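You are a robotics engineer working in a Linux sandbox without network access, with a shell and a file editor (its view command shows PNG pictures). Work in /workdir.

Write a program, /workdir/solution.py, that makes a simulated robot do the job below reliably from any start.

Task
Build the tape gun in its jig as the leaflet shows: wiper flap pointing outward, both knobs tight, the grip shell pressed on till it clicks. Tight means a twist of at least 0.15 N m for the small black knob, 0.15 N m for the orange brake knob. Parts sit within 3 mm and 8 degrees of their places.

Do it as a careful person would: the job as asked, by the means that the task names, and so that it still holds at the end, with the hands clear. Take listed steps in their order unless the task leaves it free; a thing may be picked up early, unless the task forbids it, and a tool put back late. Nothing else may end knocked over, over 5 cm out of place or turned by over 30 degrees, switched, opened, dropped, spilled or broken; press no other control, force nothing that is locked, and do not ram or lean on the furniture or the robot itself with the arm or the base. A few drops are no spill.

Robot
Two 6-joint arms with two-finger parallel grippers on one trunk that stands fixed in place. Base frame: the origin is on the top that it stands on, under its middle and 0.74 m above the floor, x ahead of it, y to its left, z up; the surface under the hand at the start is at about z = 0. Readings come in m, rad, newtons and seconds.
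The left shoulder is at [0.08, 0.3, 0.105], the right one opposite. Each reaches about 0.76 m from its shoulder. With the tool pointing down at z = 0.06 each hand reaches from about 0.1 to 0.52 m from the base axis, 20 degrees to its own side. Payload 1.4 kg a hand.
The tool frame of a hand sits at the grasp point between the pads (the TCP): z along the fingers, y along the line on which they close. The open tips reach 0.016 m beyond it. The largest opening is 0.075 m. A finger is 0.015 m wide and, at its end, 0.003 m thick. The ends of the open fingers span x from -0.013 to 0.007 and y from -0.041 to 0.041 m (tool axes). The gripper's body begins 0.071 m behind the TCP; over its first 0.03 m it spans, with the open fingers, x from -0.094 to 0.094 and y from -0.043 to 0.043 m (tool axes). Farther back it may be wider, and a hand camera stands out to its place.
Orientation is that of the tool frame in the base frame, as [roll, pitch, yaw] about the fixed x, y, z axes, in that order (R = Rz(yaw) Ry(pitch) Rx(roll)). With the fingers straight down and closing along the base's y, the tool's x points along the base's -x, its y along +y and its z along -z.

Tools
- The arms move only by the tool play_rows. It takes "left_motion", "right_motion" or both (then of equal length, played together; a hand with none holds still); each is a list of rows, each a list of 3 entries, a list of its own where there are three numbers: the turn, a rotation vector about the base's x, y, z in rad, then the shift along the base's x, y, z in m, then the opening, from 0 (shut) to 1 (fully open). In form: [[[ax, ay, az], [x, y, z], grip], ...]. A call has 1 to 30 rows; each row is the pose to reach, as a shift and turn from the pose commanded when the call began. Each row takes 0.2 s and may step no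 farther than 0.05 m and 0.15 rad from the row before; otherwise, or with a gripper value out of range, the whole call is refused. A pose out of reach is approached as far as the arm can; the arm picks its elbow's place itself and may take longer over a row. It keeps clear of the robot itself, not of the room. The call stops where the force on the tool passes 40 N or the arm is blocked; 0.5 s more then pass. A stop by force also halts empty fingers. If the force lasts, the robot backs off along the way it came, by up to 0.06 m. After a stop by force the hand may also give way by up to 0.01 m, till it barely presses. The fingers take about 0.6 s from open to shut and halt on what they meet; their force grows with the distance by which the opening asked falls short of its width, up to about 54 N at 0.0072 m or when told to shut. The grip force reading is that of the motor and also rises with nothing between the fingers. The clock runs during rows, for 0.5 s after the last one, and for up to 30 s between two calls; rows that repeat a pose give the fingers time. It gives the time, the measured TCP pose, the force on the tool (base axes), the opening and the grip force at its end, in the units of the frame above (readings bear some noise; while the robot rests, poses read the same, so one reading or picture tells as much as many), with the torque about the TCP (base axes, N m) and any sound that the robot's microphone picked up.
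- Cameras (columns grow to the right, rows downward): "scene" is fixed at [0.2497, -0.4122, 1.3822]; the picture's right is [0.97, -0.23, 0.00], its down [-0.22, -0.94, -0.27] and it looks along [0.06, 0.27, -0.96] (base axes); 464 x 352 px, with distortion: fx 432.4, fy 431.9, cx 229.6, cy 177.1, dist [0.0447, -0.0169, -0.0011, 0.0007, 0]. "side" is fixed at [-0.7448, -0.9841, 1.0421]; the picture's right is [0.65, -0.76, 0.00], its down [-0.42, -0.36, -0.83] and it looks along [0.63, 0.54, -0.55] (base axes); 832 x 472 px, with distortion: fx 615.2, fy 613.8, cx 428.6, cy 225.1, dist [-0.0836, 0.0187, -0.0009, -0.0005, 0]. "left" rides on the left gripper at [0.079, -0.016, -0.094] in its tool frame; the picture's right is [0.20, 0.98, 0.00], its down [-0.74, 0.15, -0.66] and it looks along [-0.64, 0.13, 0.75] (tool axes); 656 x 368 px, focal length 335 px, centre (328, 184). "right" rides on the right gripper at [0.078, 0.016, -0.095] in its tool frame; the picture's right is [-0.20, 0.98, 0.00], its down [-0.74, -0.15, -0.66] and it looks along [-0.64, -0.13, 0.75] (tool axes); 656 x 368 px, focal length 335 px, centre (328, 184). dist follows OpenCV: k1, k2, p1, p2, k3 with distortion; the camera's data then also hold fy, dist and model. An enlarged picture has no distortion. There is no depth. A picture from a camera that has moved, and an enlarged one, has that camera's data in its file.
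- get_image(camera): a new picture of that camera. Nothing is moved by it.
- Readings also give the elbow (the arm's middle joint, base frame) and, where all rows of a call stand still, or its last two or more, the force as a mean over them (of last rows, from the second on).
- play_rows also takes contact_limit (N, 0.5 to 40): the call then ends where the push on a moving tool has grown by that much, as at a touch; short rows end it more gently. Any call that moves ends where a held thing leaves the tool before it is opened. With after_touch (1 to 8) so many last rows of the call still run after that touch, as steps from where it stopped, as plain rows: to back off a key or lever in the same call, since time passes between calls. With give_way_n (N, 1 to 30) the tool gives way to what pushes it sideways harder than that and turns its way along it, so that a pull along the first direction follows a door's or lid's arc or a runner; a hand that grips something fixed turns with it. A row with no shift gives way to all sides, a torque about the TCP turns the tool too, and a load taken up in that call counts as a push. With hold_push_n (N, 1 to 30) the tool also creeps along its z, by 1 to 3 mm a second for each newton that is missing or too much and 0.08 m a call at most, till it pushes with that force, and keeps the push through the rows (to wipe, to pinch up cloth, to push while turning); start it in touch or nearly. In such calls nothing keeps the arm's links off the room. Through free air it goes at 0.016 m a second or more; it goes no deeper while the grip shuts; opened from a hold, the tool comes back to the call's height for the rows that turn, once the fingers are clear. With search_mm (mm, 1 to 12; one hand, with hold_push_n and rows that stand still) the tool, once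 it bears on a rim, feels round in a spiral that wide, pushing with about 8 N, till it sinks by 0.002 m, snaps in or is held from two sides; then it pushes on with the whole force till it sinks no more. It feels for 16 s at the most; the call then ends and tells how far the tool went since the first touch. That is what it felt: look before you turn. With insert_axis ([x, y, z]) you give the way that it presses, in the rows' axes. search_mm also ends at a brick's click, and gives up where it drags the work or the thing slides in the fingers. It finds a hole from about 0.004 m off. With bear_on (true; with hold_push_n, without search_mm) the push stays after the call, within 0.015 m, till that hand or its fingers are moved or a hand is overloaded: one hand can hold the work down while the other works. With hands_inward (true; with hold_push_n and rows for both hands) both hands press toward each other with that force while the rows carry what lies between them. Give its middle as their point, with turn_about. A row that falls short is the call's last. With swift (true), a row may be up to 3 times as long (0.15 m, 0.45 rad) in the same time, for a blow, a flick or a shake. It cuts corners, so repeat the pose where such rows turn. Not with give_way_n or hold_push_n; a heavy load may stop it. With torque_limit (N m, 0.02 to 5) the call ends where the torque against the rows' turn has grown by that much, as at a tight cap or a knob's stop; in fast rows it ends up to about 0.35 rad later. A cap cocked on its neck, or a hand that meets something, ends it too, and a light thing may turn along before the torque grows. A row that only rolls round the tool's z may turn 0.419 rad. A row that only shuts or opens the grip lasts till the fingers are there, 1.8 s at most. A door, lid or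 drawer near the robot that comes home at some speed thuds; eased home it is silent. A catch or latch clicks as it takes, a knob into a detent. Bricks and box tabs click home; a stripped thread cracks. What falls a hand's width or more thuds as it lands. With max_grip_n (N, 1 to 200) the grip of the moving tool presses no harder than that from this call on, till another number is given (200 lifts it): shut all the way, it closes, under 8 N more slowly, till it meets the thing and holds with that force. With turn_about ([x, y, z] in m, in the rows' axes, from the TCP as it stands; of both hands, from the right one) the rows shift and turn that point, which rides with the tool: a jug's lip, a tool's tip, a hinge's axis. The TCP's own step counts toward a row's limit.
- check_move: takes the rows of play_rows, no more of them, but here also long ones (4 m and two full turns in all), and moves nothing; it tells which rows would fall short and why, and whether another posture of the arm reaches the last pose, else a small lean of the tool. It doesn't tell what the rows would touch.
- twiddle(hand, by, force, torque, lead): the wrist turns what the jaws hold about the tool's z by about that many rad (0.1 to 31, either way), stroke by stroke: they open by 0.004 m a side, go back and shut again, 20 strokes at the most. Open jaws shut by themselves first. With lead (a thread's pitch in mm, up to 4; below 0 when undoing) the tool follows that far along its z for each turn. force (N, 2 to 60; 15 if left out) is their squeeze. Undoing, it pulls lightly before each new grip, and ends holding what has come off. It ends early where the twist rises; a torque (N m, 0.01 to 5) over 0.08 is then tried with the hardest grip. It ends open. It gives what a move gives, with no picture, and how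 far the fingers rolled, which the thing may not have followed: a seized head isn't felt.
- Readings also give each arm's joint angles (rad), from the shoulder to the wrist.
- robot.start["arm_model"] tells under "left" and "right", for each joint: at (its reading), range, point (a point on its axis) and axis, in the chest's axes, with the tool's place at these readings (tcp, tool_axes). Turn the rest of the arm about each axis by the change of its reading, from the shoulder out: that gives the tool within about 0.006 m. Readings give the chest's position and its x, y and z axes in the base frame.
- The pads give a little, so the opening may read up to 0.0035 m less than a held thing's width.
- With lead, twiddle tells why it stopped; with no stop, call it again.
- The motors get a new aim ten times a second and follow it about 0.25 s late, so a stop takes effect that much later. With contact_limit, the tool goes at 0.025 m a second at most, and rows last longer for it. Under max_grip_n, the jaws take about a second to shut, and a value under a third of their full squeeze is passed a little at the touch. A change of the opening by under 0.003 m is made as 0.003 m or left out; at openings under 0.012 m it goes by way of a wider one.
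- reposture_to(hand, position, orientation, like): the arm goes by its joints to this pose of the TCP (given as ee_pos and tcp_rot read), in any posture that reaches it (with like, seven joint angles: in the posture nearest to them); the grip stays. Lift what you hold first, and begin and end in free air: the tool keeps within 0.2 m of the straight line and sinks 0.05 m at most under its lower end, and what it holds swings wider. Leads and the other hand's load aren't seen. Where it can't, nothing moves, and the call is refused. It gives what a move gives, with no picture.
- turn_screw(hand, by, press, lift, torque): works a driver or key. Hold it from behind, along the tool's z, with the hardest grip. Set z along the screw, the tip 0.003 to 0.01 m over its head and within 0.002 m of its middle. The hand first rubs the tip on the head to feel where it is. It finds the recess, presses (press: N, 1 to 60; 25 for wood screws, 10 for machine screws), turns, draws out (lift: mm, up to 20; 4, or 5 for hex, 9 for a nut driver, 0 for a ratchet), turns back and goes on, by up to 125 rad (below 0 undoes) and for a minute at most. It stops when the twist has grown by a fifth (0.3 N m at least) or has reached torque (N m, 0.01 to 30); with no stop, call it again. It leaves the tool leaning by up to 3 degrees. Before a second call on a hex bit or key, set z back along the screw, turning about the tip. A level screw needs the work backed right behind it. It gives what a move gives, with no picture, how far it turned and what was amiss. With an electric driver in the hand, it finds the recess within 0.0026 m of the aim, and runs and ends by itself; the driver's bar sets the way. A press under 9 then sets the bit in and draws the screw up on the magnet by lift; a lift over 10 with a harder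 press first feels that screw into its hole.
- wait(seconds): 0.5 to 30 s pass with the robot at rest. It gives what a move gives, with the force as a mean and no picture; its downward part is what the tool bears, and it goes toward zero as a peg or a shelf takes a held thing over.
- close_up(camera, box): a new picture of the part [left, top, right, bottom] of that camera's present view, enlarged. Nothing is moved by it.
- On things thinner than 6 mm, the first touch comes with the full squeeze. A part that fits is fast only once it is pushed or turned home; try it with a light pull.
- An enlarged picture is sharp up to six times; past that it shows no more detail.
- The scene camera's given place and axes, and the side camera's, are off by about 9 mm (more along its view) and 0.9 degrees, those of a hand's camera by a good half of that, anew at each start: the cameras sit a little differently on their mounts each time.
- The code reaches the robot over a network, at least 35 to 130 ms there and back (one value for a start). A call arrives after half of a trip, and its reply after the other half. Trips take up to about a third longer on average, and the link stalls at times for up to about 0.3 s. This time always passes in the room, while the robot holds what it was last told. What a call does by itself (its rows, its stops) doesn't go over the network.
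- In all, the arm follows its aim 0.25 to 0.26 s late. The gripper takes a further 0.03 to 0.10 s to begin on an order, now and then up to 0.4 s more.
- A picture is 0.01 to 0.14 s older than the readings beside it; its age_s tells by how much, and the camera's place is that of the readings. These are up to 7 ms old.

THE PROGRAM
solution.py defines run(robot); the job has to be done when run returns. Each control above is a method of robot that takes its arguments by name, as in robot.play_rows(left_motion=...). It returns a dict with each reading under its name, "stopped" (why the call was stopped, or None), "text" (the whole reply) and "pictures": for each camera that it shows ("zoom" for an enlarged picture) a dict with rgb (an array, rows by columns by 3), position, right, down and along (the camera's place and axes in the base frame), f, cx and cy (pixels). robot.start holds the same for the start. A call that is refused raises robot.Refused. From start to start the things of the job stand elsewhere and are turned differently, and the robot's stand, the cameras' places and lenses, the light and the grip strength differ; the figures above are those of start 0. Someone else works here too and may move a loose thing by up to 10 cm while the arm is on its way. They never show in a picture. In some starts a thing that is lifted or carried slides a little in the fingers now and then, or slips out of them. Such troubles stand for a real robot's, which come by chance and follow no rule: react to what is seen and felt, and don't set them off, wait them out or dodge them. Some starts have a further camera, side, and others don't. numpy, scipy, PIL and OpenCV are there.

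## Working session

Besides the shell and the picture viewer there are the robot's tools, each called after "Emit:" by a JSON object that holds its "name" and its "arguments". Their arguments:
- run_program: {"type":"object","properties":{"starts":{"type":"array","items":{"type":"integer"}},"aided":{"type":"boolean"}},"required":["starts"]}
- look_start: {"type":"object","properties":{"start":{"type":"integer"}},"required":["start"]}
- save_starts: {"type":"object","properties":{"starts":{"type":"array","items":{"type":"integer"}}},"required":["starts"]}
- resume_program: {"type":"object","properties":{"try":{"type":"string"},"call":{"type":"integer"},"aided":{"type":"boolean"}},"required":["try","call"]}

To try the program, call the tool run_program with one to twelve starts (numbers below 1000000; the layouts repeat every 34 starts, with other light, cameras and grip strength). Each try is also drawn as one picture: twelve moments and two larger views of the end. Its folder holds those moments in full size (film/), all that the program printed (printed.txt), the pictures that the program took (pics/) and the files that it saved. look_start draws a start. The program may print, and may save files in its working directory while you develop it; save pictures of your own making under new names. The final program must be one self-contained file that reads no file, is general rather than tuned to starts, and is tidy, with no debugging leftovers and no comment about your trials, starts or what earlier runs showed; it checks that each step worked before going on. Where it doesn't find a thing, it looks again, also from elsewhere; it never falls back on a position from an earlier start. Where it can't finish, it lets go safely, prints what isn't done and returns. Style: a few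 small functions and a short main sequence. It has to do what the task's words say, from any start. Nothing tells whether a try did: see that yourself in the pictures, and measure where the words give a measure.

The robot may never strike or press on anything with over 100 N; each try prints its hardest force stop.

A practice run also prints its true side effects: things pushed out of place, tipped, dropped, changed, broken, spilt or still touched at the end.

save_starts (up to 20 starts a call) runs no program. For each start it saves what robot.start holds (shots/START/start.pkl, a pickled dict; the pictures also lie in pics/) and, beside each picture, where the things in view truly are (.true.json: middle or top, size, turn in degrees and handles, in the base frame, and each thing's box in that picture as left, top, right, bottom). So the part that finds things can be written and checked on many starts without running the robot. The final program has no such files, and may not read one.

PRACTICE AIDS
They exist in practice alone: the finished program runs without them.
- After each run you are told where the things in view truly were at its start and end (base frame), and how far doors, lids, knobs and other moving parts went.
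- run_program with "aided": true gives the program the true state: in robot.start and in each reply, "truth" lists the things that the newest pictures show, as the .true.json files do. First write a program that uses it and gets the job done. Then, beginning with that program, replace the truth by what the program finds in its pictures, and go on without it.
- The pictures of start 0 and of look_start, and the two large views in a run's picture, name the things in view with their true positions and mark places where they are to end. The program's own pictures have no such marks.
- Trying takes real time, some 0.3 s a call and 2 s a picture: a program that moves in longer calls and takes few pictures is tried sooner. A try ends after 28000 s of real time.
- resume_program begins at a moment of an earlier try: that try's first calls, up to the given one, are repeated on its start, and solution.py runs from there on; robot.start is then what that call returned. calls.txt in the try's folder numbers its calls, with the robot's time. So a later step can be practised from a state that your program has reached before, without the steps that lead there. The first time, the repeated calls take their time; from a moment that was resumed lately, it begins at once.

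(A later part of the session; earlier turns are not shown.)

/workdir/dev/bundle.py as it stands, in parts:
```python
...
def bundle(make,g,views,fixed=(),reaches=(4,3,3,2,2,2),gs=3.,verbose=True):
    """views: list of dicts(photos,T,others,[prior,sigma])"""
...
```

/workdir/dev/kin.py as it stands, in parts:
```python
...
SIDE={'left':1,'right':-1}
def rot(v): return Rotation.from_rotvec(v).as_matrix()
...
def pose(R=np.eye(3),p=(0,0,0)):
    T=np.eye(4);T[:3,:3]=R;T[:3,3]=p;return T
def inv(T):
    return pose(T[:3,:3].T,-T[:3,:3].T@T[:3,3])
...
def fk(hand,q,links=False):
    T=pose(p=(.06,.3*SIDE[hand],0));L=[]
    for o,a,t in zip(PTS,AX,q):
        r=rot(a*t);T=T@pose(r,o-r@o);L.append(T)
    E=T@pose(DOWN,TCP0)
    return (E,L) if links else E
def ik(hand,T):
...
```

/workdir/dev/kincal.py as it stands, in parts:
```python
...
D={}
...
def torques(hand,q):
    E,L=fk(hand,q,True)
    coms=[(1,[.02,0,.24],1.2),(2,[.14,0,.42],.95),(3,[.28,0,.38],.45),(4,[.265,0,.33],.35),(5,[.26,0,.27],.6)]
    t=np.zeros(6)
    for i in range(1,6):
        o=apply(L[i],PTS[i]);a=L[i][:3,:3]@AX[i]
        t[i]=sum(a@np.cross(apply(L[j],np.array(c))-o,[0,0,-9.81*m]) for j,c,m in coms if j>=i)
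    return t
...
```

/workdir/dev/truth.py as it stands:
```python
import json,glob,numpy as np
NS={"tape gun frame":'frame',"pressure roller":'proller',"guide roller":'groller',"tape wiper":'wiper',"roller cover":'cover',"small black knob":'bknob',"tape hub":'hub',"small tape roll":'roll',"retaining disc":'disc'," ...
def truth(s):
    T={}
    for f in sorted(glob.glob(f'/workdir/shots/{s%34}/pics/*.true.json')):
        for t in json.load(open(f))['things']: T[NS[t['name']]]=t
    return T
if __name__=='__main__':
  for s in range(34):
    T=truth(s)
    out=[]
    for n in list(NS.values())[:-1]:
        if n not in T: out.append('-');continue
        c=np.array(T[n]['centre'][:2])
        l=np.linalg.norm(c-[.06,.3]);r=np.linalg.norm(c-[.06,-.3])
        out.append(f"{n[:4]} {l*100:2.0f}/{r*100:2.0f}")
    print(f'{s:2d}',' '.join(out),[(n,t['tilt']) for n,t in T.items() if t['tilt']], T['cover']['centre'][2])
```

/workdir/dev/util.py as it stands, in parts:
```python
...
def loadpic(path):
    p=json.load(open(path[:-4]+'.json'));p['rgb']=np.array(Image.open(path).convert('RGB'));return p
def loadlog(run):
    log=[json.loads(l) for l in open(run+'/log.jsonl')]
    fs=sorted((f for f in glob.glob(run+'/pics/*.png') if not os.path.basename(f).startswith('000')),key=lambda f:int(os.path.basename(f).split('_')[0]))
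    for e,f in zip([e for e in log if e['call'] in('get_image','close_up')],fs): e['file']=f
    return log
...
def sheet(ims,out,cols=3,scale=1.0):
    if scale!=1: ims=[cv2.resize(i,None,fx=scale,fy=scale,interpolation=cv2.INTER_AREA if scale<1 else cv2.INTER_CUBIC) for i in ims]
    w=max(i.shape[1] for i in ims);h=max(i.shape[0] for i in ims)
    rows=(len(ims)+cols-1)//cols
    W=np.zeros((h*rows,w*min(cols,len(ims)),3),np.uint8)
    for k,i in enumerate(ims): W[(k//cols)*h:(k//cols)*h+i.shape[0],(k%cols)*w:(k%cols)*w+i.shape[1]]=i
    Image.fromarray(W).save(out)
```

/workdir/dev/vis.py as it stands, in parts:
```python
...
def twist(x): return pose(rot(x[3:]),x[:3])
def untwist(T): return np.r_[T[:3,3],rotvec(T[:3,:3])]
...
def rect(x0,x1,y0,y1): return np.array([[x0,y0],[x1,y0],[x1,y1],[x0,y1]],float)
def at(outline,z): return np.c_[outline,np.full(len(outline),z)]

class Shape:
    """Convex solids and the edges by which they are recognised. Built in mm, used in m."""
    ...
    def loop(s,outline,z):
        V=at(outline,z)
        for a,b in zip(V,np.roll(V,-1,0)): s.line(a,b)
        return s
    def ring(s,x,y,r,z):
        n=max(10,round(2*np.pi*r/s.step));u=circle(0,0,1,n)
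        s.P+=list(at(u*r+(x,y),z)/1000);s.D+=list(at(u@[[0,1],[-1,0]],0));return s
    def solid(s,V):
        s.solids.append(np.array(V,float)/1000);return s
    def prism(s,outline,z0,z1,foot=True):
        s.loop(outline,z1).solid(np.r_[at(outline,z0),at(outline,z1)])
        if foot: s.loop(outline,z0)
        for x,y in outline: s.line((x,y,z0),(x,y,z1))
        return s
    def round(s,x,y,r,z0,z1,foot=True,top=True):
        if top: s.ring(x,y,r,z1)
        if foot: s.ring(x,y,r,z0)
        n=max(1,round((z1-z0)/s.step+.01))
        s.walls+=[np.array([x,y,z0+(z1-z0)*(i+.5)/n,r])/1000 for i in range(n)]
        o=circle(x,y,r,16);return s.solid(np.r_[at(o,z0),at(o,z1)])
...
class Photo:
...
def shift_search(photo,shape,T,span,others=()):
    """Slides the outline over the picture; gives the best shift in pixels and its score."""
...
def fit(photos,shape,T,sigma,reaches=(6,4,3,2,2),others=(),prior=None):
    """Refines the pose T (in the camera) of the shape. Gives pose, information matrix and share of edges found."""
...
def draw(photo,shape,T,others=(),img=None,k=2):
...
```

View /workdir/view/a.png

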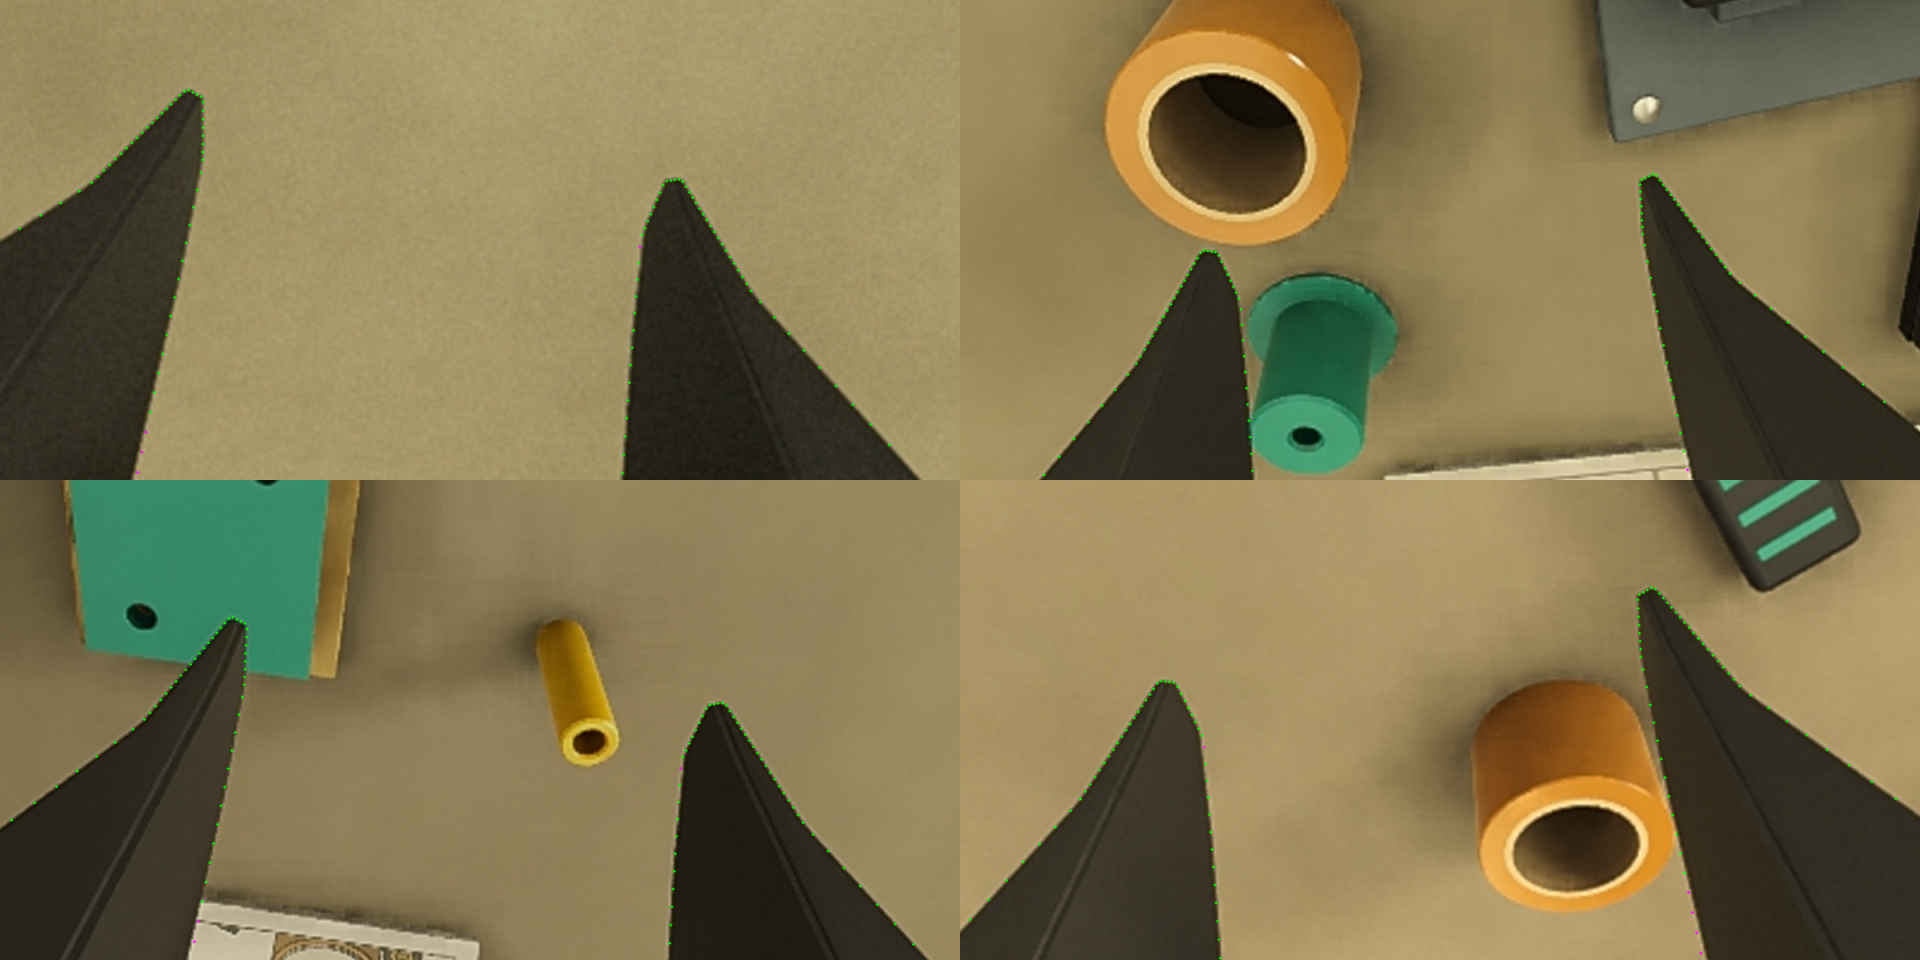

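```bash
cd /workdir; cat > dev/partfit.py <<'E'
import sys;sys.path.insert(0,'dev')
from util import *
from bundle import *
from truth import truth
from kincal import D,torques
from scipy.optimize import least_squares
MN={'left':twist(np.array([.078,-.016,-.095,-.5995,-.4875,1.304])),'right':twist(np.array([.078,.016,-.0958,-.5155,-.6326,1.6897]))}
def model(hand,x,q): return twist(x[12:18])@fk(hand,q+x[6:12]+np.array([0,.001,.005,.005,0,0])*torques(hand,q))@MN[hand]@twist(x[:6])
def cal(run,hand):
    L=D[run,hand];qs=[ik(hand,l['C']@inv(MN[hand])) for l in L]
    return least_squares(lambda x:np.r_[np.ravel([untwist(inv(l['true'])@model(hand,x,q))*[1e3,1e3,1e3,200,200,200] for l,q in zip(L,qs)]),x*10],np.zeros(18)).x
def lobes(r0,r1,n=36):
    a=np.arange(n)*2*np.pi/n;r=(r0+r1)/2+(r1-r0)/2*np.cos(6*a);return np.c_[r*np.cos(a),r*np.sin(a)]
class A:
    def __init__(s,g): s.__dict__.update(g)
def roller(g):
    a=A(g);return Shape(1.).round(0,0,a.r,a.z0,a.h).ring(0,0,a.hr,a.hz)
def wiper(g):
    a=A(g);s=Shape(1.)
    s.prism(rect(-a.w,a.w,-a.w2,a.w2),0,a.h).loop(rect(-a.q,a.q,-a.q,a.q),a.h)
    return s.prism(np.array([(-a.w,a.y0),(-a.l,a.y1),(-a.l,a.y1+a.t),(-a.w,a.y0+a.t)]),a.f0,a.f1)
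def cover(g):
    a=A(g);return Shape(1.).prism(rect(-a.x,a.x,-a.y,a.y),0,a.h).ring(a.tx,a.ty,a.tr,a.h).ring(a.gx,a.gy,a.gr,a.h).ring(a.ax,a.ay,a.gr,a.h)
def hub(g):
    a=A(g);return Shape(1.).round(0,0,a.R,0,a.t).round(0,0,a.r,a.t,a.h,foot=False).ring(0,0,a.hr,a.hz)
def roll(g):
    a=A(g);return Shape(1.).round(0,0,a.r,a.z0,a.h).ring(0,0,a.hr,a.hz).ring(0,0,a.cr,a.hz)
def disc(g):
    a=A(g);return Shape(1.).round(0,0,a.R,a.z0,a.t).round(0,0,a.r,a.t,a.h,foot=False).ring(0,0,a.hr,a.hz)
def knob(g):
    a=A(g);s=Shape(1.).loop(lobes(a.r0,a.r1),a.z0).loop(lobes(a.r0,a.r1),a.z1).ring(0,0,a.cr,a.h).ring(0,0,a.hr,a.hz)
    o=lobes(a.r0,a.r1)*.93
    return s.solid(np.r_[at(o,a.z0),at(o,a.z1)])
def shell(g):
    a=A(g);s=Shape(1.).prism(rect(-a.x,a.x,-a.y,a.y),a.z0,a.z1)
    for i in range(7): s.loop(rect(-a.sx,a.sx,a.o+(i-3)*a.p-a.sw,a.o+(i-3)*a.p+a.sw),a.h)
    return s
P={'proller':(roller,dict(r=15,h=49.7,z0=.3,hr=4.3,hz=49.2),'h z0'),'groller':(roller,dict(r=7.5,h=49.7,z0=.3,hr=4.3,hz=49.2),'h z0'),
'wiper':(wiper,dict(w=8,w2=8,h=50,q=3.5,l=36,y0=-2,y1=-3,t=2,f0=0,f1=50),'h'),
'cover':(cover,dict(x=28,y=38,h=8,tx=12,ty=28,tr=3.5,gx=18,gy=-26,gr=2.8,ax=-16,ay=-14),'y'),
'hub':(hub,dict(R=27,t=3,r=18,h=51,hr=4.3,hz=51),'R'),'roll':(roll,dict(r=29,z0=.3,h=47,hr=19,hz=48,cr=21),'r z0'),
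'disc':(disc,dict(R=26,z0=.3,t=3,r=10,h=12.5,hr=4,hz=12.5),'R z0'),
'bknob':(knob,dict(r0=10.5,r1=11.5,z0=5,z1=15,h=16,cr=6,hr=3,hz=15),'r1 h'),'oknob':(knob,dict(r0=13,r1=14.5,z0=5,z1=15,h=16,cr=7.5,hr=4,hz=15),'r1 h'),
'shell':(shell,dict(x=14.3,y=49.3,z0=1,z1=15,h=16,sx=10,sw=2,p=12,o=0),'h y')}
ORIG={'wiper':(14,0)}
if __name__=='__main__':
  X={h:cal('runs/006_start10',h) for h in SIDE};pickle.dump(X,open('dev/cal10.pkl','wb'))
  Tr=truth(10);log=loadlog('runs/007_start10');Z=[e['file'] for e in log if e['call']=='close_up'][7:]
  names=['proller','groller','wiper','cover','hub','roll','disc','bknob','oknob','shell'];ims=[]
  for i,n in enumerate(names):
    make,g,fixed=P[n];t=Tr[n];hand='left' if t['centre'][1]>0 else 'right';views=[]
    for f in Z[2*i:2*i+2]:
        ph=Photo(loadpic(f));C=model(hand,X[hand],ik(hand,ph.T@inv(MN[hand])));best=None
        for yaw in np.arange(0,360,180 if 'knob' not in n else 10):
          for tl in ((-10,10) if n=='cover' else (0,)):
            W=pose(rot([0,0,np.radians(t['yaw']+yaw)]),t['centre'])@pose(rot([np.radians(tl),0,0]))@pose(p=(*np.array(ORIG.get(n,(0,0)))/1000,-t['size'][2]/2))
            T0=inv(C)@W;S=make(g);d,sc=shift_search(ph,S,T0,40);T=pose(rot([-d[1]/ph.f,d[0]/ph.f,0]))@T0
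            T,H,q,m=fit([ph],S,T,[.002]*3+[.01,.01,.05],(10,8,6,4,3,3))
            if best is None or q>best[0]: best=(q,T,T0,yaw,tl)
        views.append(dict(photos=[ph],T=best[1],prior=best[2],sigma=[.002,.002,.001,.003,.003,.05] if n!='cover' else [.003]*3+[.03]*3,k=1.5))
    g,sd=bundle(make,g,views,fixed=fixed.split(),reaches=(8,6,5,4,3,3,2,2),gs=1,verbose=False)
    print(n,best[3:],', '.join(f'{k}={v:.2f}' for k,v in g.items()),[untwist(inv(v['prior'])@v['T'])*1000//.1/10 for v in views])
    ims+=[draw(v['photos'][0],make(g),v['T'],k=1)[::-1,::-1][:,100:556] for v in views]
  sheet(ims,'view/b.png',5,.85)
E
python3 dev/partfit.py
```

```text
proller (np.int64(0), 0) r=15.27, h=49.70, z0=0.30, hr=4.30, hz=49.20 [array([-3.4, -0.3, -1.7, -9.1,  4.8, -0.1]), array([-3.5, -3.5, -0.4, -9. ,  7.2, -0.1])]
groller (np.int64(180), 0) r=7.47, h=49.70, z0=0.30, hr=4.30, hz=49.20 [array([ 1.6,  0.5, -1.3,  0.1, -3.8,  0. ]), array([-0.9,  1. , -0.5,  2.1,  0.5,  0. ])]
wiper (np.int64(0), 0) w=7.97, w2=7.98, h=50.00, q=3.68, l=33.54, y0=-3.14, y1=-2.72, t=2.13, f0=5.09, f1=53.44 [array([-3. ,  0.4, -1.3, -0.9,  5.2, 12.5]), array([-3.8, -1.1, -1.4, -2.5,  7.5, -1.1])]
cover (np.int64(0), 10) x=28.01, y=38.00, h=7.51, tx=14.04, ty=26.11, tr=3.58, gx=20.08, gy=-28.13, gr=3.06, ax=-14.11, ay=-16.09 [array([-0.5,  1.4,  0.1,  9.8, 12.5,  5.3]), array([-2.4,  1.7,  0. , 13.9, 11. ,  5.2])]
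hub (np.int64(0), 0) R=27.00, t=0.01, r=18.24, h=47.87, hr=4.53, hz=47.95 [array([-2.5, -1. ,  1.3, -4.2,  2.1,  0. ]), array([ 2.8,  0.9,  2. ,  2.7, -3.8,  0. ])]
roll (np.int64(0), 0) r=29.00, z0=0.30, h=46.86, hr=18.86, hz=47.57, cr=21.21 [array([ 1.5,  2.2,  0.6,  0.1, -4.9,  0. ]), array([ 2.1,  2.2,  0.7,  1.1, -1.4, -0.1])]
disc (np.int64(180), 0) R=26.00, z0=0.30, t=0.30, r=10.91, h=10.03, hr=4.49, hz=10.30 [array([-0.9,  0.1,  2.2,  4. ,  0.9,  0. ]), array([ 1.3, -0.9,  2.7, -1.3, -1.7, -0.1])]Traceback (most recent call last):
  File "/workdir/dev/partfit.py", line 61, in <module>
    g,sd=bundle(make,g,views,fixed=fixed.split(),reaches=(8,6,5,4,3,3,2,2),gs=1,verbose=False)
         ~~~~~~^^^^^^^^^^^^^^^^^^^^^^^^^^^^^^^^^^^^^^^^^^^^^^^^^^^^^^^^^^^^^^^^^^^^^^^^^^^^^^^
  File "/workdir/dev/bundle.py", line 11, in bundle
    dP=np.array([(s.edges(eye)[0]-P0)/1e-3 for s in Ss])
                  ~~~~~~~~~~~~~~~^~~
ValueError: operands could not be broadcast together with shapes (205,3) (204,3) 
```

View /workdir/view/b.png

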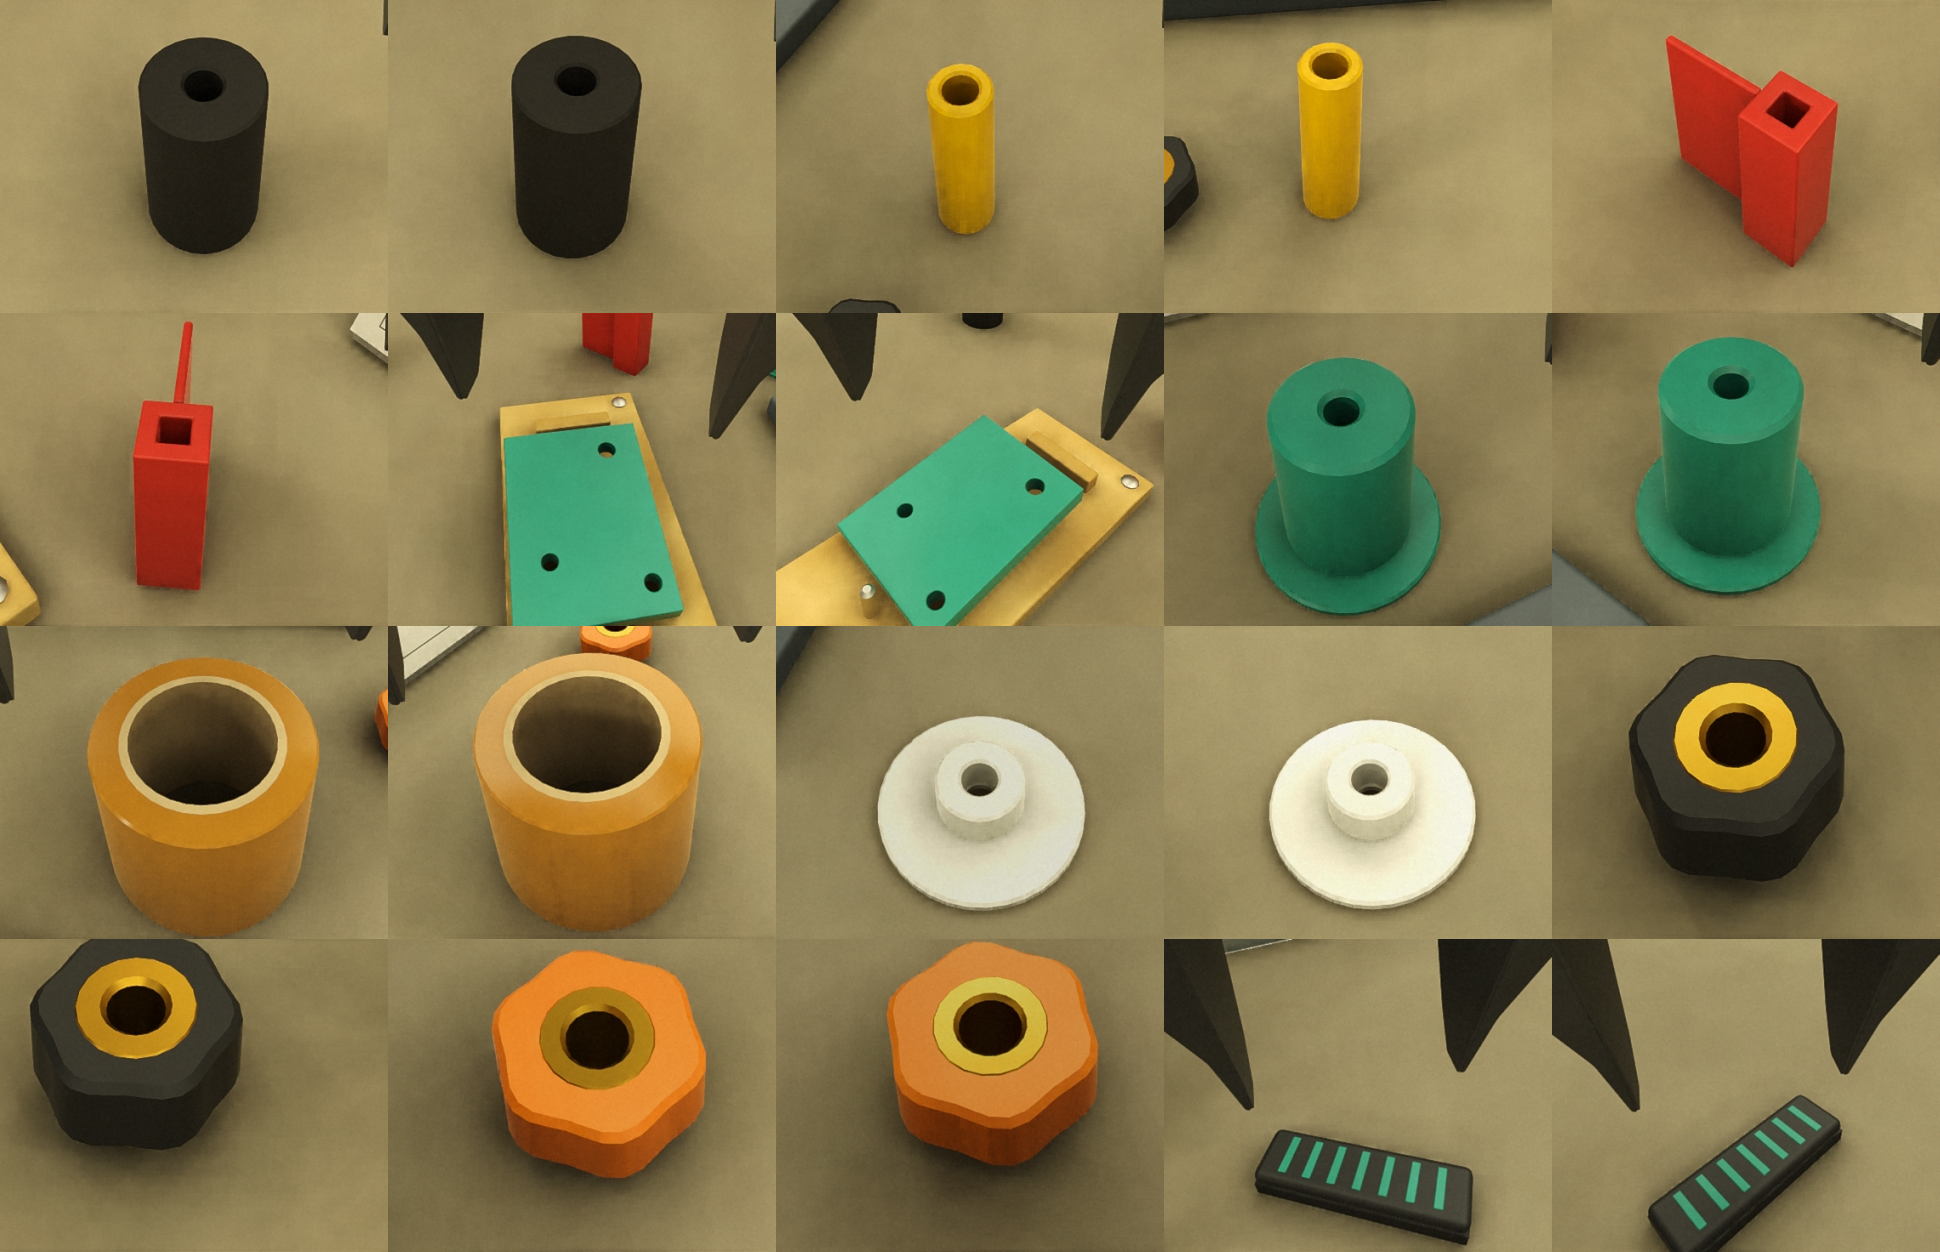

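```bash
cd /workdir; ls; ls dev runs view; wc -l dev/*.py; cat dev/kin.py
```

```text
dev
pics
runs
shots
solution.py
start0
view
dev:
bundle.py
cal10.pkl
exp1.py
exp2.py
exp3.py
exp4.py
fingerfit.py
jigfit.pkl
jigfit2.pkl
jigmodel.py
jigposes.pkl
kin.py
kin0.py
kincal.py
logger.py
mont.py
partfit.py
t.py
table.py
truth.py
util.py
vis.py

runs:
003_start10
004_start12
005_start10
006_start1
006_start10
007_start10
008_start10
009_start1
009_start10

view:
a.png
b.png
c.png
scenes0.png
scenes1.png
scenes2.png
   28 dev/bundle.py
   31 dev/exp1.py
   39 dev/exp2.py
   26 dev/exp3.py
   24 dev/exp4.py
   31 dev/fingerfit.py
   34 dev/jigmodel.py
   43 dev/kin.py
   25 dev/kin0.py
   46 dev/kincal.py
   13 dev/logger.py
   12 dev/mont.py
   64 dev/partfit.py
   22 dev/t.py
   10 dev/table.py
   17 dev/truth.py
   21 dev/util.py
  140 dev/vis.py
  626 total
import numpy as np
from scipy.spatial.transform import Rotation
SIDE={'left':1,'right':-1}
def rot(v): return Rotation.from_rotvec(v).as_matrix()
def rotvec(R): return Rotation.from_matrix(R).as_rotvec()
def pose(R=np.eye(3),p=(0,0,0)):
    T=np.eye(4);T[:3,:3]=R;T[:3,3]=p;return T
def inv(T):
    return pose(T[:3,:3].T,-T[:3,:3].T@T[:3,3])
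DOWN=np.diag([-1.,1,-1])
PTS=np.array([[0,0,0],[.02,0,.105],[.02,0,.369],[.265,0,.429],[.265,0,.355],[.265,0,.355]])
AX=np.array([[0,0,1.],[0,1,0],[0,1,0],[0,1,0],[1,0,0],[0,0,1]])
TCP0=np.array([.221,0,.1888])
def canon(hand,q7):
    s=SIDE[hand];q=np.array(q7)
    return np.array([-s*q[0],q[1],q[3]-np.pi/2,q[4]-np.pi/2,s*(q[5]-np.pi/2),s*q[6]])
def fk(hand,q,links=False):
    T=pose(p=(.06,.3*SIDE[hand],0));L=[]
    for o,a,t in zip(PTS,AX,q):
        r=rot(a*t);T=T@pose(r,o-r@o);L.append(T)
    E=T@pose(DOWN,TCP0)
    return (E,L) if links else E
def ik(hand,T):
    x,z=T[:3,0],T[:3,2]
    v=T[:3,3]-.1662*z-.044*x-(.06,.3*SIDE[hand],.105)
    q1=np.arctan2(v[1],v[0]);B=rot([0,0,-q1])
    v,x,z=B@v,B@x,B@z
    q5=np.arcsin(np.clip(z[1],-1,1));pitch=np.arctan2(-z[0],-z[2])
    r,h=v[0]-.02+.074*np.sin(pitch),v[2]+.074*np.cos(pitch)
    a,b=.264,np.hypot(.245,.06);d=np.hypot(r,h)
    if d>a+b-.002: return None
    q2=np.arctan2(r,h)-np.arccos((a*a+d*d-b*b)/(2*a*d))
    q3=np.pi-np.arccos((a*a+b*b-d*d)/(2*a*b))-np.arctan2(.245,.06)
    xr=-(rot([0,pitch,0])@rot([q5,0,0])).T@x
    return np.array([q1,q2,q3,pitch-q2-q3,q5,np.arctan2(xr[1],xr[0])])
LO=np.array([-2.58,-1.535,-1.535,-3.106,-1.535,-2.059]);HI=np.array([2.58,2.059,1.483,-.035,1.535,2.059])
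def margin(hand,T):
    q=ik(hand,T)
    return -1 if q is None else min((q-LO).min(),(HI-q).min())
def tool(p,yaw,tilt=0,lean=0):
    return pose(rot([0,0,yaw])@rot([0,-tilt,0])@rot([lean,0,0])@DOWN,p)
def read_pose(r,hand):
    return pose(Rotation.from_euler('xyz',r[hand+'_tcp_rot']).as_matrix(),r[hand+'_ee_pos'])
```

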